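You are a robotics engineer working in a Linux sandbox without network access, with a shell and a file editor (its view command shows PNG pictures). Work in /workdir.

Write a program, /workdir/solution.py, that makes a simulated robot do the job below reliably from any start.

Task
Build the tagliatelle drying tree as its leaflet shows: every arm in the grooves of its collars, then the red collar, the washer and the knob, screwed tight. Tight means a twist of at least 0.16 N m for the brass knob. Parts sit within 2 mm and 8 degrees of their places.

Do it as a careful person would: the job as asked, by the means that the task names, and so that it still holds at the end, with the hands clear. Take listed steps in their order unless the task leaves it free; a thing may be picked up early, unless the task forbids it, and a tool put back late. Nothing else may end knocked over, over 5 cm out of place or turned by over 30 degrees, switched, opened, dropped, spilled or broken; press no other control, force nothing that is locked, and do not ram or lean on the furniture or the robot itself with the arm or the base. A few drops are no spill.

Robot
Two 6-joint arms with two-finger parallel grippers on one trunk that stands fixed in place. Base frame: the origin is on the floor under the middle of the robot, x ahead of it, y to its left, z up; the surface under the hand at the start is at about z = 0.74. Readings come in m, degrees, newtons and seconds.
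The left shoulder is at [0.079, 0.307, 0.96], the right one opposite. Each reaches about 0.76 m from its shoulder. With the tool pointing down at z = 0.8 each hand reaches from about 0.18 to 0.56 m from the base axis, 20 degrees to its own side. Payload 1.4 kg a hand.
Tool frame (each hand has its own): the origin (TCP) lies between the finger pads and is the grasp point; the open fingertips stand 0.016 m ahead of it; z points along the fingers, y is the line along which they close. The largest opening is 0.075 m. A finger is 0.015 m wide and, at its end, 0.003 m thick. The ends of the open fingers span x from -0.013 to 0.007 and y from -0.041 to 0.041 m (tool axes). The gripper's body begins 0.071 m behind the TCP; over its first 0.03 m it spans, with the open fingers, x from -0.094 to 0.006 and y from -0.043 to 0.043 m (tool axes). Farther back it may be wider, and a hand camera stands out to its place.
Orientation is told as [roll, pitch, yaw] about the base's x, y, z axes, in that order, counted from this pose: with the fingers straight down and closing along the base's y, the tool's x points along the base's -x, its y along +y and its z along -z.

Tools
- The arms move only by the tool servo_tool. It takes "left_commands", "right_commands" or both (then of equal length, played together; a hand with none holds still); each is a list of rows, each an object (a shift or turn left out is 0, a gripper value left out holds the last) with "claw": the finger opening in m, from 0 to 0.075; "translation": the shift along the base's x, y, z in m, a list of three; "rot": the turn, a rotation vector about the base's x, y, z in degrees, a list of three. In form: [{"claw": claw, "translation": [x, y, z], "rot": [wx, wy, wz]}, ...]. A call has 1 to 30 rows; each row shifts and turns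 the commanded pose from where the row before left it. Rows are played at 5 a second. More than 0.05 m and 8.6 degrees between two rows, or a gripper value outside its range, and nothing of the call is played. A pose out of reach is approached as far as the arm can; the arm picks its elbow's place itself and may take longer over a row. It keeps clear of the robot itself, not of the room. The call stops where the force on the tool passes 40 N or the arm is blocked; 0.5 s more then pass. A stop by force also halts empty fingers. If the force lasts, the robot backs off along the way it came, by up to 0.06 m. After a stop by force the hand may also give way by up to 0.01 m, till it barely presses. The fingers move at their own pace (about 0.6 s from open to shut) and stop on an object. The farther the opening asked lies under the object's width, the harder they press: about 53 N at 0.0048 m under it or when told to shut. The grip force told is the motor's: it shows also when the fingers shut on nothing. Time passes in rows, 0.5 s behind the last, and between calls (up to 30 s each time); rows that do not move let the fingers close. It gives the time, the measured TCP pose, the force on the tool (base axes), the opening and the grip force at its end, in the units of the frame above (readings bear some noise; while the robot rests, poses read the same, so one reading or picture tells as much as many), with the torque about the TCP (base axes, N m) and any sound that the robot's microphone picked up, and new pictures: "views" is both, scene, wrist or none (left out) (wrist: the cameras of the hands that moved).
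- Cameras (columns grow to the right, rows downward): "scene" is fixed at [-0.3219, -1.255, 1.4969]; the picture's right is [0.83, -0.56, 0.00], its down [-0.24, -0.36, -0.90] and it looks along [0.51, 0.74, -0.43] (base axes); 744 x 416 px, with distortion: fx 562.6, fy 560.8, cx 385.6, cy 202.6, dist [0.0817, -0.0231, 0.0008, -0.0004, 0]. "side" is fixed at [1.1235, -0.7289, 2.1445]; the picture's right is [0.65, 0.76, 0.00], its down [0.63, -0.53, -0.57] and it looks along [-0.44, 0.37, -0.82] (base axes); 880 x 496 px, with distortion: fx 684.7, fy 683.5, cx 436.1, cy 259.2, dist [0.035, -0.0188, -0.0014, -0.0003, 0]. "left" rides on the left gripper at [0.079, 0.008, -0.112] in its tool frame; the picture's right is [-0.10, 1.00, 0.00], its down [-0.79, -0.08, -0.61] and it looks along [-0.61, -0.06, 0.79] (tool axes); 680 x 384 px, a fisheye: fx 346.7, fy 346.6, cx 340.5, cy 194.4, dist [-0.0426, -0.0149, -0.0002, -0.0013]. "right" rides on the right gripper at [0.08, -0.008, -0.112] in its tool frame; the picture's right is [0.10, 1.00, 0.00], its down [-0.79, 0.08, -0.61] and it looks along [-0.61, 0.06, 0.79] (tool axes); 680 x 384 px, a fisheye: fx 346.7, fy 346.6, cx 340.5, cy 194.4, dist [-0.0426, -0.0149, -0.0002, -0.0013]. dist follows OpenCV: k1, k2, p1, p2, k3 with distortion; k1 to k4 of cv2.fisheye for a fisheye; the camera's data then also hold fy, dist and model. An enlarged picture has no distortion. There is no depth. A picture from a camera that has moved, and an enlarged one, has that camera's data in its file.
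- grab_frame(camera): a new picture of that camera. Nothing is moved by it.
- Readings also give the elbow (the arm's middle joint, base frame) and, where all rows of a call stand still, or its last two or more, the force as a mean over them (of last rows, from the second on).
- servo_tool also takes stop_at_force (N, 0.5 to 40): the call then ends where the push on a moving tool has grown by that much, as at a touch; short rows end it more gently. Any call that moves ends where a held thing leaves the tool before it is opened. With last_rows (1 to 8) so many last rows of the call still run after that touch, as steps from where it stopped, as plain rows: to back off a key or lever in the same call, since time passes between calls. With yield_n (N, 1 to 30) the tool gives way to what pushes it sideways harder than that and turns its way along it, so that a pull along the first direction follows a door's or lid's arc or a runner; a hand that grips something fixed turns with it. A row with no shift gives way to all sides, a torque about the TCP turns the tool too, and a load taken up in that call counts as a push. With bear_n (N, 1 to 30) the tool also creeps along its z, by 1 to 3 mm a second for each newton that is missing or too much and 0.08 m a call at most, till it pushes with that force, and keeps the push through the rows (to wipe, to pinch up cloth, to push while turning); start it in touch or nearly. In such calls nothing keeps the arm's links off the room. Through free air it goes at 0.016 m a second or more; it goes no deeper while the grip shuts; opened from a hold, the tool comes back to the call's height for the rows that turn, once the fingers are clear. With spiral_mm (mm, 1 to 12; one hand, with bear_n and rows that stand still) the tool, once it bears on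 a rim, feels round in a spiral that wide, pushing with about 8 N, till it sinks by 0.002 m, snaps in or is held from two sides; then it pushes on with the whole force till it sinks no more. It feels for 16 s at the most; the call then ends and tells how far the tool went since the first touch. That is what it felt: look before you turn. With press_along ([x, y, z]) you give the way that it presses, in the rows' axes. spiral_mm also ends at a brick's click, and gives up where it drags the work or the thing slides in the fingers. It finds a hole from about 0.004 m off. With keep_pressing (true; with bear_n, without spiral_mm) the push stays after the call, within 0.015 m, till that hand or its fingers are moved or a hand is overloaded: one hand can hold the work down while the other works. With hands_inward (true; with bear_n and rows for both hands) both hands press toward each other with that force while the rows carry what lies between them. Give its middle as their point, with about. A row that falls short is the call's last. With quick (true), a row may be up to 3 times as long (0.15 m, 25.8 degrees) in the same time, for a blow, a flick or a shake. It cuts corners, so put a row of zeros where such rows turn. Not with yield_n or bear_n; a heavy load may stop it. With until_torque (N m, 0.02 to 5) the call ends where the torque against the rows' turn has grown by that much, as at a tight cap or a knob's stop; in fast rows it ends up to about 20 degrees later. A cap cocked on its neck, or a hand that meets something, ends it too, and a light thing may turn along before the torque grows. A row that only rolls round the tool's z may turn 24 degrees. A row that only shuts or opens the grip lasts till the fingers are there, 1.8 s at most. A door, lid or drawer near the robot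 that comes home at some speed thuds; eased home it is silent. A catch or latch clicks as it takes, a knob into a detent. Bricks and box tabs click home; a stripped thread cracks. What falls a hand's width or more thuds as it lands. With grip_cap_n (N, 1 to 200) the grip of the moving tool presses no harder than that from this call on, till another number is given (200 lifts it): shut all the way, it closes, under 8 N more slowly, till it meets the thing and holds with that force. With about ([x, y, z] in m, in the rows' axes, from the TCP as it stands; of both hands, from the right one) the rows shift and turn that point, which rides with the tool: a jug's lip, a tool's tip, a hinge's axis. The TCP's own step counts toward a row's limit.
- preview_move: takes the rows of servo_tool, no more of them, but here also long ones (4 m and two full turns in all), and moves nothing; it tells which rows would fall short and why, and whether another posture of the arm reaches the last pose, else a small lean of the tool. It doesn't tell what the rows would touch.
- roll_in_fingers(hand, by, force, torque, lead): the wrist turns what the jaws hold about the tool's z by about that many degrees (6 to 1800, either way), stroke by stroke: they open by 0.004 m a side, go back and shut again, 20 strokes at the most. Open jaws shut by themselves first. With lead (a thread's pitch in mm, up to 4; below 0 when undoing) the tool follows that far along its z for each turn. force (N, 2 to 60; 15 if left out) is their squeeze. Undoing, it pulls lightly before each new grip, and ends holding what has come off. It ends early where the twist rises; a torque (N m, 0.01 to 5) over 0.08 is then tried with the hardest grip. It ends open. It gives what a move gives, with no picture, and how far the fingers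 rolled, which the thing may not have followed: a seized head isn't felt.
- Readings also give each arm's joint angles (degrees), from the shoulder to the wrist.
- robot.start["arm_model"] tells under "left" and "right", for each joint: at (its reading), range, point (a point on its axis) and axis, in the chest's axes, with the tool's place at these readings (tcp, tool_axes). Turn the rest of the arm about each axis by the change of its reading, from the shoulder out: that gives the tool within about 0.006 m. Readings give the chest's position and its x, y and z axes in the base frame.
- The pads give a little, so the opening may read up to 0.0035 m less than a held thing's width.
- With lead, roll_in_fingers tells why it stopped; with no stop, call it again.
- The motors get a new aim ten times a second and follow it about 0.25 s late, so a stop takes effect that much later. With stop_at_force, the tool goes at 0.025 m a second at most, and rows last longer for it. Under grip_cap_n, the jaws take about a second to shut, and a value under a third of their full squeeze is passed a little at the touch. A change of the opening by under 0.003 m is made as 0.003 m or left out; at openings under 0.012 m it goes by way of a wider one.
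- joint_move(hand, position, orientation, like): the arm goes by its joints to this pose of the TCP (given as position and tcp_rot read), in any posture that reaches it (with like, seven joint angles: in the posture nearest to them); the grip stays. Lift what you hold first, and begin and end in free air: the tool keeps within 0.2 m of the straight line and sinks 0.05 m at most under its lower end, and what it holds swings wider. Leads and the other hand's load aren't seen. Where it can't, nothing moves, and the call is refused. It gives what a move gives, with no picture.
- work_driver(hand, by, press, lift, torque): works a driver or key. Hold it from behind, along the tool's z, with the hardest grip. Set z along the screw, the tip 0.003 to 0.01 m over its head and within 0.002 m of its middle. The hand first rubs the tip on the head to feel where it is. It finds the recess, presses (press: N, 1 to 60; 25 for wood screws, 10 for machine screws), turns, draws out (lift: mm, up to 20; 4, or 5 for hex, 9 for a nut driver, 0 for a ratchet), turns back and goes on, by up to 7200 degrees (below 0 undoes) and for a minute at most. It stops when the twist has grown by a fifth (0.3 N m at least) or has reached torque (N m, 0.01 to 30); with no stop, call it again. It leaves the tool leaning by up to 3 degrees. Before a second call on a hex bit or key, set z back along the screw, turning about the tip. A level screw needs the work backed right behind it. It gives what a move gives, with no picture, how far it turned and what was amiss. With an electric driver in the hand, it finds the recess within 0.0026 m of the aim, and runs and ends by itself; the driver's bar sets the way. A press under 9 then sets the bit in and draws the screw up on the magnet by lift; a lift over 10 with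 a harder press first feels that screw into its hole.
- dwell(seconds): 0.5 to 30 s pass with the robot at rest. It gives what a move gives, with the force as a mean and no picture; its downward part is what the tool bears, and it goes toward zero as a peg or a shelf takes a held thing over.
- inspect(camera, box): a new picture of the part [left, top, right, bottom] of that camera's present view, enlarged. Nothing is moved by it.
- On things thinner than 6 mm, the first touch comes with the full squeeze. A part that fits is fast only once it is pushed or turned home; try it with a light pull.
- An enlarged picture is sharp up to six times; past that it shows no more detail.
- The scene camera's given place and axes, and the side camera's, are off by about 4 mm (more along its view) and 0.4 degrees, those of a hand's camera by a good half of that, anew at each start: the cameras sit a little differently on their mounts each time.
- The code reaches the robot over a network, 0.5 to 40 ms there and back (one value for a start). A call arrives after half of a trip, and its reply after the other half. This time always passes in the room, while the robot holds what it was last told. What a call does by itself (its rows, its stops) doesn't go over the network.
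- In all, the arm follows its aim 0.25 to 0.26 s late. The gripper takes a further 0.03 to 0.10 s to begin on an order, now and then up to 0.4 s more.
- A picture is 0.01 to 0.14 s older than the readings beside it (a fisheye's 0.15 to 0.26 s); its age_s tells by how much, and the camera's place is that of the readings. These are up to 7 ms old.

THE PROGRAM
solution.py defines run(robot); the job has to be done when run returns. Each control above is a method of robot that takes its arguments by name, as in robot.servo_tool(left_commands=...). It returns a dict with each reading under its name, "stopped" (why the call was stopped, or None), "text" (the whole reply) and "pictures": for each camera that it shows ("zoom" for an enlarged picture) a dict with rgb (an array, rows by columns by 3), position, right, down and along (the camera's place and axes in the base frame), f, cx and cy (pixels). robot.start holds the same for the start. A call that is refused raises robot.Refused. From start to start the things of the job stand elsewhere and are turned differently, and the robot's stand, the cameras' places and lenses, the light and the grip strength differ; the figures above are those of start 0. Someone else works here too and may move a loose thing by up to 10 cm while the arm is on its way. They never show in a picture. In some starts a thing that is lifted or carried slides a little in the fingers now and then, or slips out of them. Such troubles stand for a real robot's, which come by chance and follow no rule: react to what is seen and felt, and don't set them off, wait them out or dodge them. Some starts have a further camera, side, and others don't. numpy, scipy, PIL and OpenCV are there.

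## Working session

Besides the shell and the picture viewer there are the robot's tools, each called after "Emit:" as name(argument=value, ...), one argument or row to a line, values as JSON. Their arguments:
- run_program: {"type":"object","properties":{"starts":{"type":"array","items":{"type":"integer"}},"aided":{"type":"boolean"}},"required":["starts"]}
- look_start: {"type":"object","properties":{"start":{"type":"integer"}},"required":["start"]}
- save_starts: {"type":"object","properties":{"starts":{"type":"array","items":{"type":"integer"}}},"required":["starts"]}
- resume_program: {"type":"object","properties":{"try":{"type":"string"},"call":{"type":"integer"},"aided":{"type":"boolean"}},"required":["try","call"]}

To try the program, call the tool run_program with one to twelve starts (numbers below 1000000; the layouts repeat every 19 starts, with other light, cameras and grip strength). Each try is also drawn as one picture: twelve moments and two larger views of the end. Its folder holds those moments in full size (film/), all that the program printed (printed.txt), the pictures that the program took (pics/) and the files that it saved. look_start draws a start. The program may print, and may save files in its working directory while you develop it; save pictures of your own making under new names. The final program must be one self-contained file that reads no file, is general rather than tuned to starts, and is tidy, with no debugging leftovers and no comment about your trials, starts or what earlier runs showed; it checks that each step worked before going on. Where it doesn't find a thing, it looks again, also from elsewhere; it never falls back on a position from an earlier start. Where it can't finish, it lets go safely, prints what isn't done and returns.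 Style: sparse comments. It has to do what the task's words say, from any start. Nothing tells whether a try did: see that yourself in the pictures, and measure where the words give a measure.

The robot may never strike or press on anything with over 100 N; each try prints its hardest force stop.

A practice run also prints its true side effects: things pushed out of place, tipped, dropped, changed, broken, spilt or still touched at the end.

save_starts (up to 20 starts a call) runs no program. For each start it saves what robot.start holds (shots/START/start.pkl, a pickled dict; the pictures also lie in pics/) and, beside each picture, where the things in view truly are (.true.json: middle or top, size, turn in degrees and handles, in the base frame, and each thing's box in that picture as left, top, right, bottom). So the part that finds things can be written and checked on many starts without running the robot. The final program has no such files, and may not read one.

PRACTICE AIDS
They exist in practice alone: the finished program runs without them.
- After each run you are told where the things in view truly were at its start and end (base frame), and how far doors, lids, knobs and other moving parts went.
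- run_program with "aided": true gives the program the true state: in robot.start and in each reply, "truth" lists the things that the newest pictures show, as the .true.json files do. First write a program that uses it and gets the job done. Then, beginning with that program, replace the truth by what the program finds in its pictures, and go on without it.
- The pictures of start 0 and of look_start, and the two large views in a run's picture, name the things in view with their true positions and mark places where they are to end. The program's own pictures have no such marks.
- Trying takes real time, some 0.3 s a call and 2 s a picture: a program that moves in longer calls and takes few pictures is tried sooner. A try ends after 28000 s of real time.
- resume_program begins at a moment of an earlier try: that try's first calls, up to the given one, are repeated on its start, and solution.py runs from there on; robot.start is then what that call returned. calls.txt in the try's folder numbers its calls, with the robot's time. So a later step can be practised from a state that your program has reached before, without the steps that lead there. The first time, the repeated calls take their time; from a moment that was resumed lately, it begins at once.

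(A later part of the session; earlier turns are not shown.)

```bash
cd /workdir; cat src/30_arm.py src/40_find.py src/45_spot.py
```

```text
# ---------------------------------------------------------------- arms

JOINTS = [0, 1, 3, 4, 5, 6]
STILL = {"translation": [0, 0, 0]}
DEAD_BAND = np.array([0.3, 0.9, 0.75, 0.75, 0.6, 0.5]) * DEG
BACKLASH = np.array([0.11, 0.04, 0.02, 0.02, 0.11, 0.08]) * DEG
# The elbow stays short of straight and of folded.
LOWEST, HIGHEST = np.radians([[-140, -26, 24, -180, 0, -180], [140, 180, 166, 180, 180, 180]])
SPARE_LOW, SPARE_HIGH = np.radians([[2, 4, 10, 2, 2, 2], [2, 2, 4, 2, 2, 2]])
# What the readings miss: base shift, base tilt, joint offsets, sag per N m, gripper shift and turn.
ERROR_MEAN = np.r_[np.zeros(5), np.zeros(6), np.array([0, 0.03, 0, 0.35, 0.6, 0]) * DEG, np.zeros(6)]
ERROR_SPREAD = np.r_[[15 * MM] * 3, [1 * DEG] * 2, np.array([0.5, 0.7, 0.5, 3, 3, 3]) * DEG,
                     np.array([0.01, 0.03, 0.06, 0.12, 0.25, 0.01]) * DEG, [0.8 * MM] * 3, [0.2 * DEG] * 3]


class Chain:
    """An arm's kinematics, as read by the motors and as calibrated."""

    def __init__(self, model, chest):
        self.home = np.radians(model["at"])[JOINTS]
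        low, high = np.radians(model["range"])[JOINTS].T
        self.low, self.high = np.maximum(low + 2 * DEG, LOWEST), np.minimum(high - 2 * DEG, HIGHEST)
        self.points = np.array(model["point"])[JOINTS] + chest
        self.axes = unit(np.array(model["axis"])[JOINTS])
        self.tool = pose(np.add(model["tcp"], chest), turn(turn_of(np.transpose(model["tool_axes"]))))
        self.error = ERROR_MEAN.copy()

    def links(self, q):
        R, t, axes, points = np.eye(3), np.zeros(3), [], []
        for axis, point, step in zip(self.axes, self.points, turn(self.axes * (q - self.home)[:, None])):
            axes.append(R @ axis)
            points.append(R @ point + t)
            R = R @ step
            t = points[-1] - R @ point
        return pose(t, R) @ self.tool, np.array(axes), np.array(points)

    def nominal(self, q):
        return self.links(q)[0]

    def jacobian(self, q):
        T, axes, points = self.links(q)
        return np.vstack([np.cross(axes, T[:3, 3] - points).T, axes.T])

    def weight_torques(self, q):
        T, axes, p = self.links(q)
        masses = np.array([0, 1.2, 1.0, 0.45, 0.4, 0.6])
        centres = np.vstack([(p[:4] + p[1:5]) / 2, p[5], apply(T, [-0.044, 0, -0.08])])
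        moment = np.cumsum((masses[:, None] * centres)[::-1], 0)[::-1] - np.cumsum(masses[::-1])[::-1, None] * p
        return (axes * np.cross(moment, -9.81 * UP)).sum(1)

    def true(self, q, error=None):
        e = self.error if error is None else error
        T = shifted(self.nominal(q + e[5:11] + e[11:17] * self.weight_torques(q)), -self.points[0])
        return pose(self.points[0] + e[:3], turn([e[3], e[4], 0])) @ T @ pose(e[17:20], turn(e[20:23]))

    def headroom(self, T):
        """The camera's distance from the plate that carries the arm, and from the arm's foot."""
        x, _, z = apply(T, [0.08, 0, -0.112]) - self.points[0]
        return x - 0.125 + max(z, 0)

    def solve(self, T, q=None):
        """Joint angles that truly give T, or None."""
        if self.headroom(T) < 10 * MM:
            return None
        if q is None:
            q = np.array([bearing(T[:3, 3] - self.points[0]) * self.axes[0, 2], 0.6, 1.6, 0.3, 1.57, 0])
        scale = np.array([1, 1, 1, 0.2, 0.2, 0.2])
        for _ in range(25):
            miss = gap(T, self.true(q)) * scale
            if length(miss) < 0.02 * MM:
                return q
            J = self.jacobian(q) * scale[:, None]
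            step = np.linalg.solve(J.T @ J + 2e-5 * np.eye(6), J.T @ miss)
            q = np.clip(q + step * min(1, 0.4 / np.abs(step).max()), self.low, self.high)
        return None


class Hand:
    """One arm with its gripper and camera. Its commands make up for the joints' friction."""

    def __init__(self, robot, side):
        self.robot, self.side = robot, side
        self.chain = Chain(robot.start["arm_model"][side], np.array(robot.start["chest position"]))
        self.shoulder = self.chain.points[0]
        self.read(robot.start)
        self.lens = robot.start["pictures"][side]
        axes = np.transpose([self.lens[name] for name in ("right", "down", "along")])
        self.mount = inverse(self.reading) @ pose(self.lens["position"], turn(turn_of(axes)))
        self.aim = self.reading
        self.way = np.zeros(6)
        self.bias, self.band = np.zeros(6), DEAD_BAND.copy()
        self.adrift = False
        self.load = self.other = None

    def read(self, reply):
        value = lambda name: np.array(reply[f"{self.side}_{name}"], float)
        axes = Rotation.from_euler("xyz", value("tcp_rot"), degrees=True).as_matrix() @ tool_axes(0, 0)
        self.reading = pose(value("position"), axes)
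        self.opening, self.torque = float(value("opening")), value("moment")[2]
        self.force = value("force")  # dev
        q = np.radians(value("joint angles"))[JOINTS]
        weight = np.array([8, 8, 8, 0.8, 0.8, 0.8])
        J = self.chain.jacobian(q) * weight[:, None]
        self.q = q + np.linalg.solve(J.T @ J + np.eye(6), J.T @ (weight * gap(self.reading, self.chain.nominal(q))))

    @property
    def joints(self):
        return self.q - BACKLASH * self.way

    @property
    def tool(self):
        return self.chain.true(self.joints)

    def holds(self, kind):
        return -3.8 * MM < self.opening - kind.width < 1.3 * MM

    def radial(self, place):
        return bearing(place - self.shoulder)

    def reaches(self, T):
        chain = self.chain
        q = None if chain.headroom(T) < 18 * MM else chain.solve(T)
        return q is not None and all(q > chain.low + SPARE_LOW) and all(q < chain.high - SPARE_HIGH)

    def play(self, rows, **options):
        for k in range(0, len(rows), 30):
            reply = self.robot.servo_tool(**{self.side + "_commands": rows[k:k + 30]}, **options)
            self.read(reply)
            self.other.read(reply)
            if reply["stopped"] or "out of reach" in reply["text"]:
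                for hand in (self, self.other):
                    hand.aim, hand.bias, hand.adrift = hand.reading, np.zeros(6), True
                raise Setback(f"the {self.side} hand fell short: {reply['stopped'] or 'out of reach'}")
        return reply

    def rows_to(self, aim):
        step, self.aim = gap(aim, self.aim), aim
        count = int(max(length(step[:3]) / 0.048, length(step[3:]) / (8.3 * DEG))) + 1
        return [{"translation": (step[:3] / count).tolist(), "rot": np.degrees(step[3:] / count).tolist()}
                for _ in range(count)]

    def follow(self, path, rest=0, claw=None, free=True, **options):
        """Plays joint targets, one a row. A joint with next to no way to go is left inside its dead band."""
        path = np.array(path)
        anchor, rows = self.joints, []
        driven = np.abs(path - anchor).max(0) > 0.1 * DEG
        for q in path:
            away = driven & (np.abs(q - anchor) > 0.1 * DEG)
            self.way, anchor = np.where(away, np.sign(q - anchor), self.way), np.where(away, q, anchor)
            goal = np.where(driven, q + BACKLASH * self.way, self.q)
            rows += self.rows_to(self.chain.nominal(goal + self.bias + self.band * self.way * driven))
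        if claw is not None:
            rows[0]["claw"] = float(claw)
        reply = self.play(rows + [STILL] * rest, **options)
        if free and rest:
            short = np.clip(goal - self.q, -DEAD_BAND, DEAD_BAND) * driven
            self.bias += 0.15 * short
            self.band = np.clip(self.band + 0.15 * short * self.way, 0.5 * DEAD_BAND, 2 * DEAD_BAND)
        return reply

    def path(self, poses):
        path, q = [], self.joints
        for T in poses:
            q = self.chain.solve(T, q)
            if q is None:
                raise Setback(f"the {self.side} hand cannot reach {T[:3, 3].round(3)}")
            path.append(q)
        return path

    def eased(self, path):
        return [*path[:-1], 0.75 * path[-1] + 0.25 * [self.joints, *path][-2], path[-1]]

    def move(self, *targets, speed=0.18, **options):
        """Goes in straight lines through the targets."""
        poses, T = [], self.tool
        for target in targets:
            step = gap(target, T)
            count = int(max(length(step[:3]), 0.3 * length(step[3:])) / (0.2 * speed)) + 1
            poses += [nudged(T, step * k / count) for k in range(1, count + 1)]
            T = target
        path = self.path(poses)
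        return self.follow(self.eased(path) if length(step[:3]) / count > 0.008 else path, **options)

    def clearance(self, T, obstacles, opening, q=None, load=None):
        """The distance of gripper, camera, forearm and load from obstacle points and the table."""
        local = apply(inverse(T), obstacles)
        near = local[length(local) < 0.25]
        stalk = apply(T, np.linspace(self.mount[:3, 3], [0, 0, -0.125], 5))
        balls = [(stalk[0], 16 * MM)] + [(p, 9 * MM) for p in stalk[1:]]
        if q is not None:
            joints = self.chain.links(q)[2]
            balls += [(p, 45 * MM) for p in [*joints[4:], *np.linspace(joints[3], joints[2], 6)[:4]]]
        room = [min(length(obstacles - p).min(), p[2] - TABLE) - radius for p, radius in balls]
        room.append(self.chain.headroom(T))
        if len(near):
            room.append(gripper_shape(round(opening, 3)).distance(near - UP * 1.5 * MM))
            if load:
                room.append(load[0].shape.distance(apply(inverse(load[1]), near)))
        if load:
            room.append(apply(T @ load[1], load[0].cloud)[:, 2].min() - TABLE)
        return min(room)

    def standpoint(self, place, heading, lean, obstacles):
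        """The pose nearest to a place, back along the heading, that is in reach and has room."""
        poses = (pose(place - flat(heading) * back, tool_axes(heading, lean)) for back in np.arange(0, 0.2, 0.01))
        return next((T for T in poses if self.reaches(T) and self.clearance(T, obstacles, 0.075) > 15 * MM), None)

    def route(self, target, obstacles, opening):
        """Joint targets from here to a pose, by way of backed-off poses where something is in between."""
        ends = [self.joints, self.path([target])[0]]
        room = lambda q: self.clearance(self.chain.true(q), obstacles, opening, q, self.load)
        need = min(25 * MM, 0.8 * min(map(room, ends)) - 0.5 * MM)
        backed = [[], []]
        for nodes, q in zip(backed, ends):
            T = self.chain.true(q)
            for back, up, out in [(0, 0, 0), (0, 0.04, 0), (0.04, 0.05, 0), (0, 0.12, 0), (0.08, 0.12, 0.04),
                                  (0.14, 0.03, 0), (0.12, 0.05, 0.12), (0.15, 0.2, 0.1), (0.24, 0.05, 0.08)]:
                shift = UP * up - flat(self.radial(T[:3, 3])) * back + [0, np.sign(self.shoulder[1]) * out, 0]
                nodes.append(self.chain.solve(shifted(T, shift), q))
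        ways = [[ends[0], a, b, ends[1]] for a, b in product(*backed) if a is not None and b is not None]
        span = lambda a, b: length((b - a) * [0.5, 0.5, 0.35, 0.25, 0.25, 0.15])
        rooms = {}

        def leg(a, b):
            key = a.tobytes() + b.tobytes()
            if key not in rooms:
                rooms[key] = min(room(q) - need - min(0.3 * span(q, ends[0]), 0.3 * span(q, ends[1]), 25 * MM - need)
                                 for q in np.linspace(a, b, int(span(a, b) / 0.015) + 2))
            return rooms[key]

        ways.sort(key=lambda way: sum(map(span, way, way[1:])))
        best = next((way for way in ways if all(leg(a, b) >= 0 for a, b in zip(way, way[1:]))), None)
        best = best or max(ways, key=lambda way: min(map(leg, way, way[1:])))
        return [q for a, b in zip(best, best[1:]) if span(a, b) > 0.1 * MM
                for q in np.linspace(a, b, int(span(a, b) / 0.04) + 3)[1:]]

    def travel(self, target, obstacles, claw=None):
        path = self.route(target, obstacles, max(self.opening, claw or 0)) or [self.joints]
        return self.follow(self.eased(path), rest=2, claw=claw)

    def settle(self, target, shift=0.6 * MM, angle=0.6 * DEG, tries=5):
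        goal = self.path([target])
        for _ in range(tries):
            miss = gap(target, self.tool)
            if length(miss[:3] * [1, 1, 0.5]) < shift and length(miss[3:]) < angle:
                return True
            self.follow(goal, rest=2)
        return False

    def offset(self, point, place):
        """The joint steps of shoulder and wrist that would bring a point of the tool to a place."""
        now, T = apply(self.tool, point), self.tool
        J = (lever(now - T[:3, 3]) @ self.chain.jacobian(self.joints))[:3]
        step = np.zeros(6)
        step[[1, 3, 4]] = np.linalg.solve(J[:, [1, 3, 4]], place - now)
        return step

    def nudge(self, step, moving):
        """Small joint steps. Joints stick, so each is shaken into place with a fading swing."""
        goal, rows = self.q + step * moving, []
        for swing in (2.8, -2.4, 2.1, -1.85, 1.6, -1.4, 1.2, -1.0, 0):
            rows += self.rows_to(self.chain.nominal(goal + self.bias + swing * DEAD_BAND * moving)) + [STILL]
        self.way = self.way * ~moving
        self.play(rows)
        self.bias += np.where(moving, 0.4, 1) * np.clip(goal - self.q, -2 * DEG, 2 * DEG)

    def regain_aim(self):
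        """After a stop the commanded pose is only roughly known; a shaken arm comes to rest on it."""
        if self.adrift:
            self.nudge(np.zeros(6), np.ones(6, bool))
            self.aim, self.bias, self.adrift = self.reading, np.zeros(6), False

    def lower_shoulder(self, angle):
        self.follow([self.joints + [0, angle * k / 6, 0, 0, 0, 0] for k in range(1, 7)], rest=2, free=False)

    def relax(self):
        self.follow([self.joints], rest=1, free=False)

    def fingers(self, opening, force=None):
        cap = {} if force is None else {"grip_cap_n": force}
        return self.play([{"claw": float(opening)}], **cap)

    def look(self, points=None):
        """An enlarged picture around the points, or a wide one of what lies ahead of the fingers."""
        camera, box = self.tool @ self.mount, [140, 0, 540, 60]
        if points is not None:
            p = apply(inverse(camera), points)
            angle = np.arctan2(length(p[:, :2]), p[:, 2])
            radius = self.lens["f"] * angle * np.polyval([*self.lens["dist"][::-1], 1], angle ** 2)
            at = unit(p[:, :2]) * radius[:, None] + [self.lens["cx"], self.lens["cy"]]
            low = np.clip(at.min(0), [60, 0], [540, 300])
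            box = np.r_[low, np.clip(at.max(0), low + 60, [620, 384])].astype(int).tolist()
        picture = self.robot.inspect(camera=self.side, box=box)["pictures"]["zoom"]
        view = View(picture["rgb"], picture["f"], [picture["cx"], picture["cy"]], camera)
        view.joints = self.joints
        view.opening = self.opening  # dev
        view.blockers = [(gripper_shape(self.opening), self.tool)]
        return view
# ---------------------------------------------------------------- finding

def ramp(x, low, high):
    return np.clip((x - low) / (high - low), 0, 1).astype(np.float32)


def ring(radius, z, start=0.0, end=2 * np.pi, count=12):
    return np.c_[circle(radius, start, end, count), np.full(count, z)]


def table_grid(step):
    x, y = np.meshgrid(np.arange(0.2, 0.85, step), np.arange(-0.7, 0.7, step), indexing="ij")
    return np.dstack([x, y, np.full_like(x, TABLE)])


def coverage(view, image, grid, offsets):
    """For each grid point, the picture's mean value at the offsets from it."""
    total = np.zeros(grid.shape[:2], np.float32)
    for offset in offsets:
        at = view.pixels(grid + offset)
        total += view.sample(image, at) * view.inside(at)
    return total / len(offsets)


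def spot_foot(view):
    """The best place for a white disc that carries a wooden post, and its score."""
    light, red, yellow = view.colours()
    white = ramp(light, 0.0, 0.25) * ramp(np.hypot(red, yellow), 0.25, 0.12)
    wood = ramp(red, 0.03, 0.12) * ramp(yellow, 0.12, 0.25)
    grid = table_grid(5 * MM)
    top = np.vstack([ring(r * MM, 26 * MM) for r in (45, 60, 75)])
    post = np.outer(np.linspace(25, 110, 8), UP * MM)
    score = (coverage(view, white, grid, top) * coverage(view, wood, grid, post)
             * (1 - coverage(view, white, grid, ring(105 * MM, 0, np.pi / 2, 1.5 * np.pi))))
    best = np.unravel_index(score.argmax(), score.shape)
    return grid[best], score[best]


def jitter(view, place, shift=0.3, angle=0.06):
    """Covariance of a seen pose that comes from the unsteadiness of the camera's own pose."""
    L = lever(place - view.eye)
    return L @ spread(shift, angle, angle) @ L.T


def softened(info, cov):
    return info @ np.linalg.inv(np.eye(6) + cov @ info)


class Calibration:
    """Estimates an arm's errors together with the foot's place from sightings of the foot."""

    def __init__(self, hand, place):
        self.hand, self.sightings = hand, []
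        self.middle = hand.chain.solve(pose(hand.shoulder * [0, 0.5, 0] + [0.42, 0, 0.88], tool_axes(0, 25 * DEG)))
        self.prior = np.r_[ERROR_MEAN, place[:2]]
        self.state = self.prior.copy()
        self.weight = np.diag(np.r_[ERROR_SPREAD, 0.1, 0.1] ** -2.0)
        self.cov = np.linalg.inv(self.weight)

    @property
    def foot(self):
        return pose([*self.state[-2:], TABLE])

    def expected(self, view, state):
        camera = self.hand.chain.true(view.joints, state) @ self.hand.mount
        return view.camera @ inverse(camera) @ pose([*state[-2:], TABLE])

    def slopes(self, function):
        T = function(self.state)
        return T, np.transpose([gap(function(self.state + 1e-5 * e), T) / 1e-5 for e in np.eye(len(self.state))])

    def predict(self, view):
        T, J = self.slopes(lambda state: self.expected(view, state))
        cov = 2 * J @ self.cov @ J.T + jitter(view, T[:3, 3], 1.5, 0.25)
        cov[5], cov[:, 5], cov[5, 5] = 0, 0, 1e-8
        return T, cov

    def add(self, view, seen):
        far = length(seen.T[:3, 3] - view.eye) * 400 / view.focal
        ray = unit(seen.T[:3, 3] - view.eye)
        noise = jitter(view, seen.T[:3, 3]) + spread(0.2, 0.08, 1000) + along(ray, 0.015 * far ** 2)
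        self.sightings.append((view, seen.T, softened(seen.info, noise)))
        self.solve()
        while self.misfit().max() > 40 and len(self.sightings) > 2:
            del self.sightings[self.misfit().argmax()]
            self.solve()

    def solve(self):
        chain = self.hand.chain
        terms = [(lambda state, view=view: self.expected(view, state), T, info) for view, T, info in self.sightings]
        terms.append((lambda state: chain.true(self.middle, state), chain.nominal(self.middle),
                      np.diag([(5 * MM) ** -2] * 3 + [0] * 3)))
        for _ in range(3):
            H, g = self.weight.copy(), self.weight @ (self.prior - self.state)
            for function, T, info in terms:
                guess, J = self.slopes(function)
                H += J.T @ info @ J
                g += J.T @ info @ gap(T, guess)
            self.cov = np.linalg.inv(H)
            self.state += self.cov @ g
        chain.error = self.state[:-2].copy()

    def misfit(self):
        misses = [(gap(T, self.expected(view, self.state)), info) for view, T, info in self.sightings]
        return np.array([miss @ info @ miss for miss, info in misses])


def find_foot(view):
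    """The foot in a picture whose camera may be some degrees off, or None."""
    place, score = spot_foot(view)
    if score < 0.3:
        return None
    seen = fit_widely(view, PLAIN_FOOT, pose(place), spread(5, 3.5, 0.01) + along(place + UP * 0.03 - view.eye, 0.07))
    return seen if seen.support > 0.5 else None
class Thing:
    def __init__(self, kind, T, merit):
        self.kind, self.T, self.merit = kind, T, merit

    @property
    def place(self):
        return self.T[:3, 3]

    def covers(self, place, margin=0.0):
        local = apply(inverse(self.T), [*place[:2], self.place[2] + self.kind.height / 2])
        return all(np.abs(local[:2]) < np.array([self.kind.long, self.kind.width]) / 2 + margin)


class Layout:
    """A wide picture laid flat on the table, in which the loose things are looked for."""

    def __init__(self, view, others):
        self.view, self.others, self.step = view, others, 2.5 * MM
        colours = np.dstack(view.colours())
        table = colours[(colours[..., 1] < -0.06) & (colours[..., 0] > -1)]
        self.tints = colours - (np.median(table, 0) if len(table) > 3000 else np.float32([-0.4, -0.16, 0.14]))
        self.grid = table_grid(self.step) + UP * 15 * MM
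        coarse = self.grid[::4, ::4]
        known = view.clear(coarse.reshape(-1, 3), others).reshape(coarse.shape[:2]).astype(np.uint8)
        self.known = cv2.resize(cv2.erode(known, np.ones((2, 2))), self.grid.shape[1::-1]) > 0

    def match(self, kind):
        tint = self.view.sample(self.tints, self.view.pixels(self.grid))
        return ramp(np.min([length(tint - np.clip(tint, *np.transpose(box))) for box in kind.tints], 0), 0.06, 0)

    def patches(self, kind):
        """How well a patch of the kind's colour and outline stands out at each place, and at which turn."""
        match, round_part = self.match(kind), kind.long == kind.width
        within, outside = np.where(self.known, match, np.float32(0.45)), match * self.known
        span = int((np.hypot(kind.long, kind.width) / 2 + 0.02) / self.step)
        cells = np.moveaxis(np.mgrid[-span:span + 1, -span:span + 1], 0, -1) * self.step
        corner = kind.width / 2 if round_part else 6 * MM
        yaws, scores = np.arange(0, 1 if round_part else 180, 4) * DEG, []
        mean = lambda image, mask: cv2.filter2D(image, -1, (mask / mask.sum()).astype(np.float32), borderType=cv2.BORDER_CONSTANT)
        for yaw in yaws:
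            beyond = np.abs(cells @ turn(UP * yaw)[:2, :2]) - [kind.long / 2 - corner, kind.width / 2 - corner]
            depth = length(np.maximum(beyond, 0)) - corner
            rim = (depth > 7 * MM) & (depth < 15 * MM)
            scores.append(mean(within, depth < -2 * MM) * (1 - mean(outside, rim)))
        return np.max(scores, 0) * self.known, yaws[np.argmax(scores, 0)]

    def rings(self, kind):
        """The same for a flat ring that may be as white as the tray; it is told by its edges."""
        step = self.step / 2
        light = self.view.sample(self.tints[..., 0], self.view.pixels(table_grid(step) + UP * 15 * MM))
        dx, dy = np.gradient(cv2.GaussianBlur(light, (0, 0), 0.7))
        span = int(kind.width / step)
        x, y = np.mgrid[-span:span + 1, -span:span + 1] * step
        band = np.exp(-0.5 * ((np.hypot(x, y) - kind.width / 2) / MM) ** 2)
        band = band / band.sum() / (x * x + y * y + 1e-12)
        steep = dx * dx + dy * dy + 0.02 ** 2
        score = sum(cv2.filter2D(image / steep, -1, (band * kernel).astype(np.float32))
                    for image, kernel in ((dx * dx - dy * dy, x * x - y * y), (2 * dx * dy, 2 * x * y)))
        score = cv2.dilate(score, np.ones((2, 2)))[::2, ::2] * cv2.blur(self.match(kind), (7, 7)) * self.known
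        return 1.5 * score, np.zeros_like(score)

    def find(self, kind, floor):
        """The things of a kind that the picture shows. floor gives the height of what lies under a place."""
        view, found = self.view, []
        score, yaws = self.rings(kind) if kind is WASHER else self.patches(kind)
        tops = np.argwhere((score >= cv2.dilate(score, np.ones((13, 13)))) & (score > 0.5))
        for cell in sorted(map(tuple, tops), key=lambda cell: -score[cell])[:2 * STEPS.count(kind) + 1]:
            place = self.grid[cell]
            if any(thing.covers(place, 8 * MM) for thing in found):
                continue
            ray = (place - view.eye) / (view.eye - place)[2]
            levels = floor(place) * (kind is not TRAY) + np.array({ARM: [0, 17], WASHER: [0, 9]}.get(kind, [0])) * MM
            guess = upright(place - UP * kind.height / 2, yaws[cell])
            guess = shifted(guess, ray * (guess[2, 3] - TABLE - levels.mean()))
            cov = spread(4, 5 if kind is KNOB else 0.7, 2.5, 1) + along(ray, 3 * MM + np.ptp(levels) / 2)
            seen = fit_widely(view, kind.shape, guess, cov, self.others, good=0.6, tries=3)
            if kind in (COLLAR, RED) and seen.support > 0.45:
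                seen = fit_part(view, kind, seen.T, spread(1.5, 0.7, 3), self.others)
            if seen.support > 0.55:
                drop = min(seen.T[2, 3] - TABLE - levels, key=lambda drop: abs(drop + 2 * MM))
                T = shifted(seen.T, ray * drop * (abs(drop) < 10 * MM))
                found.append(Thing(kind, T, seen.support * min(score[cell], 0.9)))
        return found
```

```bash
cd /workdir; cat src/50_tree.py src/60_job.py
```

```text
# ---------------------------------------------------------------- the tree

class Tree:
    """The foot and the parts seated on it; newest is the pose of one on the rod that is not yet checked."""

    def __init__(self, place):
        self.place, self.yaw, self.yaws, self.newest = place, None, [], None
        TREE.append(self)  # dev

    @property
    def level(self):
        return len(self.yaws)

    @property
    def tip(self):
        return self.place + UP * ROD_TIP

    @staticmethod
    def height(level):
        return FIRST_SEAT + sum(kind.rise for kind in STEPS[:level])

    @property
    def seat(self):
        return self.place + UP * self.height(self.level)

    def parts(self, foot=None):
        foot = pose(self.place) if foot is None else foot
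        return [(kind, foot @ upright(UP * self.height(level), yaw))
                for level, (kind, yaw) in enumerate(zip(STEPS, self.yaws))]

    def wanted(self):
        """The turn at which the next part drops into its groove, leaning toward the leaflet's angle."""
        if not self.yaws:
            return self.yaw
        groove = self.yaws[-1] + TWIST * (STEPS[self.level] is ARM)
        return groove + np.clip(wrap(self.yaw + TWIST * (self.level // 2) - groove), -1.2 * DEG, 1.2 * DEG)

    def shapes(self, foot=None):
        foot = pose(self.place) if foot is None else foot
        return [(PLAIN_FOOT, foot)] + [(kind.shape, T) for kind, T in self.parts(foot)]

    def cloud(self):
        clouds = [FOOT_CLOUD + self.place] + [apply(T, kind.cloud) for kind, T in self.parts()]
        if self.newest is not None:
            clouds.append(apply(self.newest, STEPS[self.level].cloud))
        return np.vstack(clouds)

    def accept(self):
        self.yaws.append(yaw_of(self.newest))
        self.newest = None

    def sight(self, view, others=(), shift=1.5, place=None):
        """Fits the trunk; the arms only count as things in the way."""
        foot = pose(self.place if place is None else place)
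        trunk = Shape().join(PLAIN_FOOT, np.eye(4))
        for kind, T in self.parts(np.eye(4)):
            if kind is not ARM:
                trunk.join(kind.shape, T)
        arms = [(ARM.shape, T) for kind, T in self.parts(foot) if kind is ARM]
        cov = jitter(view, foot[:3, 3], shift, 0.15) + spread(shift / 2, 0.02, 0.01, 0.2)
        cov[5], cov[:, 5], cov[5, 5] = 0, 0, 1e-8
        return fit(view, trunk, foot, cov, [*arms, *others])

    def sight_tip(self, view, others):
        """The place of the rod's tip, and whether the tree shows. The rod's own edges have the last word."""
        trunk = self.sight(view, others)
        foot = trunk.T if trunk.support > 0.35 else pose(self.place)
        guess = foot @ pose(UP * ROD_TIP)
        rod = fit(view, ROD, guess, spread(0.7, 0.1, 0.01, 0.4), [*others, *self.shapes(foot)[1:]])
        say(f'  rod {trunk.support:.2f} {rod.support:.2f}', (guess[:3, 3] - self.tip) * 1e3, gap(rod.T, guess)[:3] * 1e3)  # dev
        return (rod.T if rod.support > 0.4 else guess)[:3, 3], trunk.support > 0.35

    def follow_turn(self, view, foot):
        """Takes up a turn of the whole tree, told by its arms."""
        crown = Shape()
        for kind, T in self.parts(np.eye(4)):
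            crown.join(kind.shape, T)
        cov = spread(1, 0.2, 1.5)
        still = fit(view, crown, foot, cov)
        seen = fit_any_yaw(view, crown, foot, cov, step=1.5 * DEG)
        angle = wrap(yaw_of((seen if seen.support > still.support + 0.05 else still).T))
        say(f'turn {still.support:.2f} {seen.support:.2f} {angle / DEG:.1f}')  # dev
        if abs(angle) > 1.5 * DEG:
            self.yaw, self.yaws = self.yaw + angle, [yaw + angle for yaw in self.yaws]
# ---------------------------------------------------------------- the job

# Where a hand looks the table over from: place (y to its own side), heading and lean.
LOOKOUTS = [((0.36, 0.35, 1.0), 0, 27), ((0.36, 0.36, 1.0), 0, 3), ((0.42, 0.46, 0.97), 10, 25),
            ((0.36, 0.22, 1.03), -25, 30), ((0.34, 0.2, 1.02), -25, 3), ((0.5, 0.3, 1.05), -30, 40)]


def around(place, radius, low, high):
    return place + np.vstack([ring(radius, low), ring(radius, high)])


def grip_pose(kind, place, heading, lean, back=0.0, up=0.0):
    return pose(apply(upright(place, heading), kind.grip + [-back, 0, up]), tool_axes(heading, lean))


def knob_grip(place, heading):
    return grip_pose(KNOB, place, heading, 52 * DEG, up=-2 * MM)


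def tipping(T):
    """The tilt of a part as a motion about its origin; a slight one is taken for none."""
    axes = turn(np.cross(UP, T[:3, 2]) * (tilt_of(T) > 5 * DEG))
    return pose(T[:3, 3], axes) @ pose(-T[:3, 3])


class Job:
    def __init__(self, robot):
        self.hands = self.left, self.right = Hand(robot, "left"), Hand(robot, "right")
        self.left.other, self.right.other = self.right, self.left
        self.tree = None
        self.things = []
        self.failed = []
        self.taken = None
        self.unsure = False

    def obstacles(self, without=None):
        return np.vstack([self.tree.cloud()] + [apply(t.T, t.kind.cloud) for t in self.things if t is not without])

    def floor(self, place):
        """The height over the table of what lies under a place."""
        if length((place - self.tree.place)[:2]) < FOOT_RADIUS:
            return 26 * MM
        return 5 * MM * any(thing.kind is TRAY and thing.covers(place, -4 * MM) for thing in self.things)

    def go_to_lookout(self, hand, lookout):
        place, heading, lean = lookout
        side = np.sign(hand.shoulder[1])
        target = hand.standpoint(np.multiply(place, [1, side, 1]), side * heading * DEG, lean * DEG, self.obstacles())
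        if target is not None and length(gap(target, hand.tool)) > 0.04:
            hand.travel(target, self.obstacles(), None if hand.load else 0.075)

    def park(self, hand):
        self.go_to_lookout(hand, LOOKOUTS[0])
        hand.regain_aim()

    def survey(self, hand):
        """Renews what is known of the loose things in the hand's view. Returns those seen."""
        view, others = hand.look(), self.tree.shapes()
        layout, seen = Layout(view, others), []
        for kind in [TRAY, *dict.fromkeys(STEPS[self.tree.level:])]:
            found = [thing for thing in layout.find(kind, self.floor)
                     if min(length((thing.place - h.shoulder)[:2]) for h in self.hands) < 0.71]
            gone = lambda old: (view.clear(apply(old.T, kind.cloud[::7]), others).mean() > 0.8
                                or any(thing.covers(old.place) for thing in found))
            self.things = [old for old in self.things if old.kind is not kind or not gone(old)] + found
            seen += found
        snap('survey', view, [(t.kind.shape, t.T) for t in seen])  # dev
        say('survey', ' '.join(f'{t.kind.name[0]}{t.merit:.2f}' for t in seen))  # dev
        return seen

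    # ------------------------------------------------------------ getting ready

    def calibrate(self, hand):
        side = np.sign(hand.shoulder[1])
        fingers = []

        def look():
            view = hand.look()
            (shape, tool), view.blockers = view.blockers[0], []
            seen = fit(view, shape, tool, spread(3, 0.25, 0.25))
            if seen.support > 0.45:
                fingers.append(gap(inverse(seen.T) @ view.camera, mount))
                hand.mount = nudged(mount, np.median(fingers, 0))
            view.camera, view.blockers = tool @ hand.mount, [(shape, tool)]
            return view

        mount = hand.mount
        for heading, lean in ((30, 27), (10, 35), (50, 20), (30, 45)):
            hand.move(pose([0.3, side * 0.17, 1.0], tool_axes(-side * heading * DEG, lean * DEG)), rest=3, claw=0.075)
            view = look()
            seen = find_foot(view)
            if seen:
                break
        else:
            raise Setback("the foot of the tree was not found")
        calibration = Calibration(hand, seen.T[:3, 3])
        calibration.add(view, seen)
        views = [view]
        for swing, back, height, lean in ((0, 150, 190, 20), (35, 110, 160, 35), (-35, 110, 160, 35), (0, 180, 110, 25),
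                                          (-30, 70, 240, 35), (0, 50, 290, 40), (30, 70, 240, 35), (0, 80, 160, 50)):
            place = calibration.foot[:3, 3]
            heading = hand.radial(place) + swing * DEG
            target = hand.standpoint(place + (UP * height - flat(heading) * back) * MM, heading, lean * DEG, FOOT_CLOUD + place)
            if target is None:
                continue
            hand.travel(target, FOOT_CLOUD + place)
            view = look()
            seen = fit_widely(view, PLAIN_FOOT, *calibration.predict(view))
            seen = seen if seen.support > 0.55 else find_foot(view)
            if seen:
                snap('cal', view, [(PLAIN_FOOT, seen.T)])  # dev
                calibration.add(view, seen)
                views.append(view)
        if len(calibration.sightings) < 5:
            raise Setback(f"the {hand.side} arm could not be calibrated on the foot")
        say('calibrated', hand.side, calibration.foot[:2, 3] * 1e3, calibration.misfit(), '\n   fingers', np.std(fingers, 0)[:3] * 1e3, np.median(fingers, 0)[:3] * 1e3, 'wrist', np.degrees(hand.chain.error[8:11]), 'tool', hand.chain.error[17:20] * 1e3)  # dev
        for view in views:
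            view.move_to(hand.chain.true(view.joints), hand.mount)
        return calibration.foot[:3, 3], views

    def better_place(self, views):
        """A free place for the foot at which both hands reach the rod's tip with room to turn."""
        grid, here = table_grid(5 * MM), self.tree.place
        free = length(grid - here) < FOOT_RADIUS + 8 * MM
        for view in views:
            _, red, _ = view.colours()
            at = view.pixels(grid)
            free |= (view.sample(red, at) < -0.09) & view.inside(at)
        free = cv2.medianBlur(free.astype(np.uint8), 5)
        room = cv2.distanceTransform(free, cv2.DIST_L2, 5) * 5 * MM
        cell = lambda points: tuple(np.moveaxis(np.rint((points - grid[0, 0]) / (5 * MM)).astype(int)[..., :2], -1, 0))
        passable = np.all([room[cell(here + (grid - here) * t)] > FOOT_RADIUS + 6 * MM * t for t in (0.3, 0.6, 1)], 0)
        beyond = sum(np.maximum(length((grid - hand.shoulder)[..., :2]) - reach, 0)
                     for hand, reach in ((self.right, 0.525), (self.left, 0.57)))
        cost = length(grid - here) + 5 * beyond + 2 * np.maximum(0.115 - room, 0)
        cost[~passable] = np.inf
        cost[cell(here)] = 5 * beyond[cell(here)] - 0.06
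        cv2.imwrite('dbg/room.png', np.dstack([free * 255, passable * 255, room * 1500]).clip(0, 255).astype(np.uint8))  # dev
        return grid[np.unravel_index(cost.argmin(), cost.shape)]

    def slide_foot(self, goal):
        hand, tree = self.right, self.tree
        radial = hand.radial(tree.place)
        heading = radial + np.clip(wrap(bearing(tree.place - goal) - radial), -20 * DEG, 20 * DEG)
        offset = UP * 50 * MM - flat(heading) * 6 * MM
        grip = pose(tree.place + offset, tool_axes(heading, 56 * DEG))
        hand.travel(backed_off(grip, 50 * MM, 25 * MM), self.obstacles(), 0.075)
        self.find_tree(hand)
        grip = pose(tree.place + offset, grip[:3, :3])
        hand.move(backed_off(grip, 0, 8 * MM), grip, speed=0.05, rest=2)
        hand.fingers(0, 200)
        end, aim, way = shifted(grip, goal - tree.place), grip, unit(goal - tree.place)
        for _ in range(10):
            miss = (end - hand.tool)[:3, 3] * [1, 1, 0]
            if miss @ way < 8 * MM or hand.opening < 0.02:
                break
            poses = [shifted(aim, miss * min(1, 0.035 / length(miss)) * share) for share in np.linspace(0, 1, 7)[1:]]
            hand.follow(hand.path(poses), rest=1, free=False)
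            aim = poses[-1]
            say('drag', mmdeg(gap(hand.tool, end)), hand.force, hand.opening)  # dev
        hand.relax()
        tree.place = tree.place + (hand.tool - grip)[:3, 3] * [1, 1, 0]
        hand.fingers(0.075)
        hand.move(backed_off(hand.tool, 0, 10 * MM), backed_off(hand.tool, 70 * MM, 50 * MM), speed=0.08, rest=2)
        self.find_tree(hand, 6)

    def find_tree(self, hand, shift=2):
        view = hand.look()
        seen = self.tree.sight(view, shift=shift)
        snap('tree', view, [(PLAIN_FOOT, seen.T)])  # dev
        say(f'tree {seen.support:.2f}', (seen.T[:3, 3] - self.tree.place) * 1e3, truth('foot'))  # dev
        if seen.support < 0.5:
            raise Setback("the tree is not where it was")
        self.tree.place = np.r_[seen.T[:2, 3], TABLE]

    def check_tree(self, hand):
        """Makes sure of the tree's place and turn, from afar; it may have been moved."""
        tree = self.tree
        for swing in (0, -25, 25):
            heading = hand.radial(tree.place) + swing * DEG
            target = hand.standpoint(tree.place + UP * 0.27 - flat(heading) * 0.22, heading, 25 * DEG, tree.cloud())
            if target is None:
                continue
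            hand.travel(target, self.obstacles())
            view = hand.look()
            seen = max((tree.sight(view, shift=3), tree.sight(view, shift=6, place=spot_foot(view)[0])), key=lambda f: f.support)
            snap('checktree', view, [(PLAIN_FOOT, seen.T)])  # dev
            say(f'check tree {seen.support:.2f}', (seen.T[:3, 3] - tree.place) * 1e3, truth('foot'))  # dev
            if seen.support > 0.55:
                break
        else:
            raise Setback("the tree was not found again")
        moved = length((seen.T[:3, 3] - tree.place)[:2]) > 5 * MM
        if moved:
            tree.place = np.r_[seen.T[:2, 3], TABLE]
        if tree.level:
            tree.follow_turn(view, seen.T)
        elif moved:
            tree.yaw = None
        return moved

    def find_groove(self, hand):
        tree, yaws = self.tree, []
        self.park(hand.other)
        for swing in (-25, 25, 0, -45, 45):
            heading = hand.radial(tree.place) + swing * DEG
            target = hand.standpoint(tree.seat + UP * 70 * MM - flat(heading) * 45 * MM, heading, 40 * DEG, tree.cloud())
            if target is None:
                continue
            hand.travel(target, self.obstacles())
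            view = hand.look(around(tree.seat, 32 * MM, -25 * MM, 12 * MM))
            seen = fit_any_yaw(view, FOOT, tree.sight(view).T, jitter(view, tree.place, 0.5, 0.05) + spread(0.1, 0.02, 3))
            snap('groove', view, [(FOOT, seen.T)])  # dev
            say(f'groove {seen.support:.2f}', wrap(yaw_of(seen.T)) / DEG, truth('foot'))  # dev
            yaw = yaw_of(seen.T)
            close = [wrap(other - yaw) for other in yaws if abs(wrap(other - yaw)) < 2 * DEG]
            if close:
                tree.yaw = yaw + np.mean(close + [0])
                return
            yaws.append(yaw)
        raise Setback("the groove of the foot could not be made out")

    def ready_right_hand(self):
        self.tree = None
        self.left.move(pose([0.3, 0.4, 0.99], tool_axes(0, 10 * DEG)))
        place, views = self.calibrate(self.right)
        self.tree = Tree(place)
        self.park(self.right)
        self.survey(self.right)
        goal = self.better_place(views)
        say('foot to', goal, 'from', place)  # dev
        if length(goal - place) > 10 * MM:
            self.slide_foot(goal)

    def ready_left_hand(self):
        self.park(self.right)
        place, _ = self.calibrate(self.left)
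        say('left sees', (place - self.tree.place) * 1e3)  # dev
        if length(self.tree.place - place) > 40 * MM:
            raise Setback("the hands disagree on the tree's place")
        self.left.chain.error[:3] += self.tree.place - place
        self.park(self.left)
        if self.check_tree(self.right):
            raise Setback("the tree has been moved")
```

```bash
cd /workdir; cat src/62_pick.py src/68_end.py
```

```text
    # ------------------------------------------------------------ picking

    def best_thing(self, kind, things):
        def cost(thing):
            failures = sum(length(place - thing.place) < 20 * MM for place, _ in self.failed)
            return length(thing.place - self.tree.place) + 0.25 * failures + 4 * max(0.58 - thing.merit, 0)

        return min((thing for thing in things if thing.kind is kind), key=cost, default=None)

    def search(self, kind):
        """A loose part of the kind, from memory or from one lookout after another."""
        first = self.left if kind is ARM else self.right
        for hand, lookout in product((first, first.other), LOOKOUTS):
            thing = self.best_thing(kind, self.things)
            if thing and thing.merit > 0.5:
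                return thing
            self.park(hand.other)
            self.go_to_lookout(hand, lookout)
            self.survey(hand)
        return self.best_thing(kind, self.things)

    def fetch(self, kind):
        """Finds a part of the kind and picks it up. Returns the hand that holds it."""
        for _ in range(6):
            old = self.search(kind)
            if old is None:
                break
            hand = self.left if old.place[1] > (-0.12 if kind is ARM else 0.1) else self.right
            self.park(hand.other)
            views = (hand.standpoint(old.place + UP * height, hand.radial(old.place), lean * DEG, self.obstacles())
                     for height, lean in ((0.16 if kind is ARM else 0.12, 20), (0.17, 10), (0.17, 35)))
            target = next((T for T in views if T is not None), None)
            if target is not None:
                hand.travel(target, self.obstacles(), 0.075)
            self.things.remove(old)
            thing = self.best_thing(kind, [t for t in self.survey(hand) if length(t.place - old.place) < 0.04])
            if thing:
                self.pick(hand, thing)
                return hand
        raise Missing(f"no {kind.name} was found")

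    def plan_grasp(self, hand, thing):
        """The tool pose and opening that leave most room and least turning on the rod."""
        tree, kind, place, obstacles = self.tree, thing.kind, thing.place, self.obstacles(thing)
        radial, ahead, tip = hand.radial(place), hand.radial(tree.place), tipping(thing.T)
        headings = radial + np.arange(-90, 91, 10) * DEG
        changes = [(0, 0, 22), (0, 0, 12), (5, 0, 12), (5, 4, 10), (0, 7, 10), (6, 7, 14)]
        if kind is ARM:
            along = radial + wrap(yaw_of(thing.T) - radial)
            headings, changes = [along, along - np.pi * np.sign(along - radial)], [(0, 0, 18), (0, 0, 10)]
        if kind is WASHER:
            changes = changes[:2]
        options = []
        for heading, lean, (rank, change) in product(headings, (42, 46, 50, 54, 58, 38, 34, 30), enumerate(changes)):
            cost = abs(lean - (33 if kind is WASHER else 42)) / 10 + rank / 2 + abs(heading - radial) / 2
            cost += sum(abs(wrap(heading - tried)) < 15 * DEG for at, tried in self.failed if length(at - place) < 20 * MM)
            if kind in (COLLAR, RED):
                across = wrap(heading - yaw_of(thing.T))
                cost += 4 * max(abs(wrap(tree.wanted() + across - ahead)) - 25 * DEG, 0)
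                cost += 3 * (tree.level < 4 and abs(across) < 22 * DEG)
            options.append((cost, heading, lean * DEG, *np.multiply(change, MM)))
        best = (np.inf, None, None)
        for cost, heading, lean, back, up, spare in sorted(options):
            if cost >= best[0]:
                break
            lowest = place[2] + kind.grip[2] - (15 * np.cos(lean) + 6 * np.sin(lean)) * MM
            up = max(up, TABLE + self.floor(place) - 1.5 * MM - lowest)
            if lowest + up > place[2] + max(kind.height - 4 * MM, 0):
                continue
            tool = tip @ grip_pose(kind, place, heading, lean, back, up)
            on_top = grip_pose(kind, tree.tip + UP * 20 * MM, ahead, lean, back, up)
            if not all(map(hand.reaches, (tool, backed_off(tool), on_top))):
                continue
            q, opening = hand.chain.solve(tool), kind.width + spare
            stages = [(0.03, opening), (0.015, opening), *product([0], np.linspace(opening, kind.width, 4))]
            room = min(hand.clearance(backed_off(tool, 0, rise), obstacles, width, q) for rise, width in stages)
            cost += 600 * max(4 * MM - room, 0) + 1200 * max(1 * MM - room, 0)
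            if cost < best[0]:
                best = (cost, tool, opening)
                note = (cost, (heading - radial) / DEG, lean / DEG, back * 1e3, up * 1e3, opening * 1e3, room * 1e3)  # dev
        if best[1] is None:
            self.failed.append((place, radial))
            raise Setback(f"the {kind.name} at {place.round(3)} is out of reach")
        say('grasp', np.array(note))  # dev
        return best[1:]

    def look_closely(self, hand, thing):
        kind = thing.kind
        view = hand.look(apply(thing.T, kind.cloud * 1.5))
        seen = fit_part(view, kind, thing.T, spread(3, 6 if kind is KNOB else 1, 3, 3))
        snap('close', view, [(kind.shape, seen.T)])  # dev
        say(f'close {seen.support:.2f}', mmdeg(gap(seen.T, thing.T)))  # dev
        if seen.support < 0.45:
            self.things.remove(thing)
            raise Setback(f"the {kind.name} is not where it was")
        return seen.T

    def pick(self, hand, thing):
        kind = thing.kind
        for _ in range(3):
            tool, opening = self.plan_grasp(hand, thing)
            hand.travel(backed_off(tool), self.obstacles(), opening)
            old, T = thing.T, self.look_closely(hand, thing)
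            thing.T = pose(old[:3, 3], T[:3, :3])
            twist = wrap(yaw_of(T) - yaw_of(old)) * (kind not in (WASHER, KNOB))
            if abs(twist) < 10 * DEG and length(gap(tipping(thing.T), tipping(old))[3:]) < 5 * DEG:
                break
        tool = upright(T[:3, 3], twist * (kind is ARM)) @ shifted(tool, -old[:3, 3])
        self.failed.append((thing.place, heading_of(tool)))
        hand.move(backed_off(tool, 0, 18 * MM), tool, speed=0.04, rest=2)
        hand.settle(tool, 1.5 * MM, 1.5 * DEG, 2)
        hand.fingers(0, kind.squeeze)
        say('gripped', hand.opening, mmdeg(gap(hand.tool, tool)))  # dev
        if not hand.holds(kind):
            hand.fingers(opening)
            raise Setback(f"the {kind.name} was not gripped")
        held = inverse(hand.tool) @ T
        held[1, 3] = 0
        hand.load, self.taken = (kind, held), (hand.tool, T)
        self.things.remove(thing)
        hand.move(backed_off(tool, 0, 25 * MM), speed=0.06, rest=2)
        self.feel_load(hand, self.look_at_load(hand))

    def look_at_load(self, hand, *points):
        kind, held = hand.load
        return hand.look(np.vstack([apply(hand.tool @ held, kind.cloud * 1.25), *points]))

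    def feel_load(self, hand, view):
        """Measures how the held part sits in the fingers; it may have slid."""
        kind, held = hand.load
        tool = hand.tool
        T, frame = tool @ held, np.kron(np.eye(2), turn(UP * heading_of(tool)))
        L = lever(T[:3, 3] - tool[:3, 3]) @ frame
        seen = Fit(T)
        for slide, side, pitch, good in ((1.5, 0.6, 2, 0.8), (4, 0.7, 7, 0.6), (8, 1.5, 15, 0)):
            sigma = np.r_[slide * MM, side * MM, slide * MM, np.array([2 * side, pitch, side if kind is ARM else 3]) * DEG]
            other = fit_widely(view, kind.shape, T, L @ np.diag(sigma ** 2) @ L.T, good=0.78, tries=int(slide))
            seen = other if other.support > seen.support + 0.015 else seen
            if seen.support > good:
                break
        snap('load', view, [(kind.shape, seen.T)])  # dev
        say(f'load {seen.support:.2f}', mmdeg(frame.T @ gap(seen.T, T)), f'tilt {tilt_of(seen.T) / DEG:.1f} open {hand.opening:.4f}')  # dev
        if seen.support < 0.35 or not hand.holds(kind):
            snap('lost', view, [(kind.shape, seen.T)])  # dev
            raise Setback(f"the {kind.name} is not in the fingers as it should be")
        hand.load = (kind, inverse(tool) @ seen.T)
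        return seen.T

    def put_back(self, hand):
        """Sets the held part down where it was taken from."""
        (kind, held), (first, home) = hand.load, self.taken
        for share in (1, 0.7, 0.4, 0):
            tool = nudged(first, gap(home @ inverse(held), first) * share)
            tool = shifted(tool, UP * (MM + apply(home, kind.cloud)[:, 2].min() - apply(tool @ held, kind.cloud)[:, 2].min()))
            if hand.reaches(tool) and hand.clearance(tool, self.obstacles(), kind.width) > 0:
                break
        hand.travel(backed_off(tool, 10 * MM, 30 * MM), self.obstacles())
        hand.move(backed_off(tool, 0, 12 * MM), tool, speed=0.04, rest=2)
        self.things.append(Thing(kind, home, 0.6))
        self.let_go(hand, 0, 35 * MM)

    def let_go(self, hand, back=20 * MM, up=20 * MM):
        kind, hand.load = hand.load[0], None
        hand.relax()
        hand.fingers(kind.width + 0.02)
        self.withdraw(hand, back, up)

    def withdraw(self, hand, back, up):
        poses = (backed_off(hand.tool, back + more, up * share) for share in (1, 0.5, 0) for more in (0, 0.015))
        target = next(filter(hand.reaches, poses), None)
        if target is not None:
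            hand.move(target, speed=0.08, rest=2)


    # ------------------------------------------------------------ when a step fails

    def free(self, hand):
        """Takes a hand out of whatever it was doing, and empties it."""
        hand.play([STILL])
        if hand.load and (self.tree.newest is not None or not hand.holds(hand.load[0])):
            self.unsure = True
            self.let_go(hand)
        elif hand.load:
            self.withdraw(hand, 0, 40 * MM)
            hand.regain_aim()
            self.put_back(hand)
        elif hand.opening < 0.07 or hand.adrift:
            if hand.opening > 5 * MM:
                hand.relax()
                hand.fingers(min(max(hand.opening, 0.03) + 0.015, 0.075))
            self.withdraw(hand, 25 * MM, 40 * MM)
        hand.regain_aim()

    def recover(self):
        """Frees the hands and finds out anew where the tree is and what is on the rod."""
        for hand in self.hands:
            self.free(hand)
        if self.tree is not None and self.tree.level < len(STEPS):
            self.park(self.left)
            self.check_tree(self.right)
            if self.unsure and self.check_top(self.right):
                self.tree.accept()
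            self.unsure = False

    def persist(self, step, done=None, patience=4):
        trouble = None
        while patience > 0:
            patience -= 1
            try:
                if trouble:
                    self.recover()
                    if done is not None and done():
                        return
                trouble = None
                step()
                checkpoint(self, step.__name__ + str(self.tree.level))  # dev
                if done is None or done():
                    return
            except (Setback, np.linalg.LinAlgError) as setback:
                say('SETBACK', setback)  # dev
                trouble = setback
                if isinstance(setback, Missing):
                    patience, self.unsure = patience - 6, True
        raise trouble or Setback("it would not go into its place")

    def stand_clear(self):
        for step, hand in product((self.free, self.park), self.hands):
            with suppress(Setback):
                if self.tree is not None:
                    step(hand)

    def build(self):
        self.persist(self.ready_right_hand)
        self.persist(self.ready_left_hand)
        self.stack()

    def stack(self):
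        while (level := self.tree.level) < len(STEPS):
            self.persist(self.add_knob if STEPS[level] is KNOB else self.add_part, lambda: self.tree.level > level, 14)


def run(robot):
    job = Job(robot)
    try:
        job.build()
    except (Setback, np.linalg.LinAlgError, robot.Refused) as setback:
        missing = STEPS[job.tree.level if job.tree else 0:]
        print(f"Not finished: {setback}. Not yet in place: {', '.join(kind.name for kind in missing)}.")
    else:
        print("The tree is built and its knob is tight.")
    finally:
        job.stand_clear()
```

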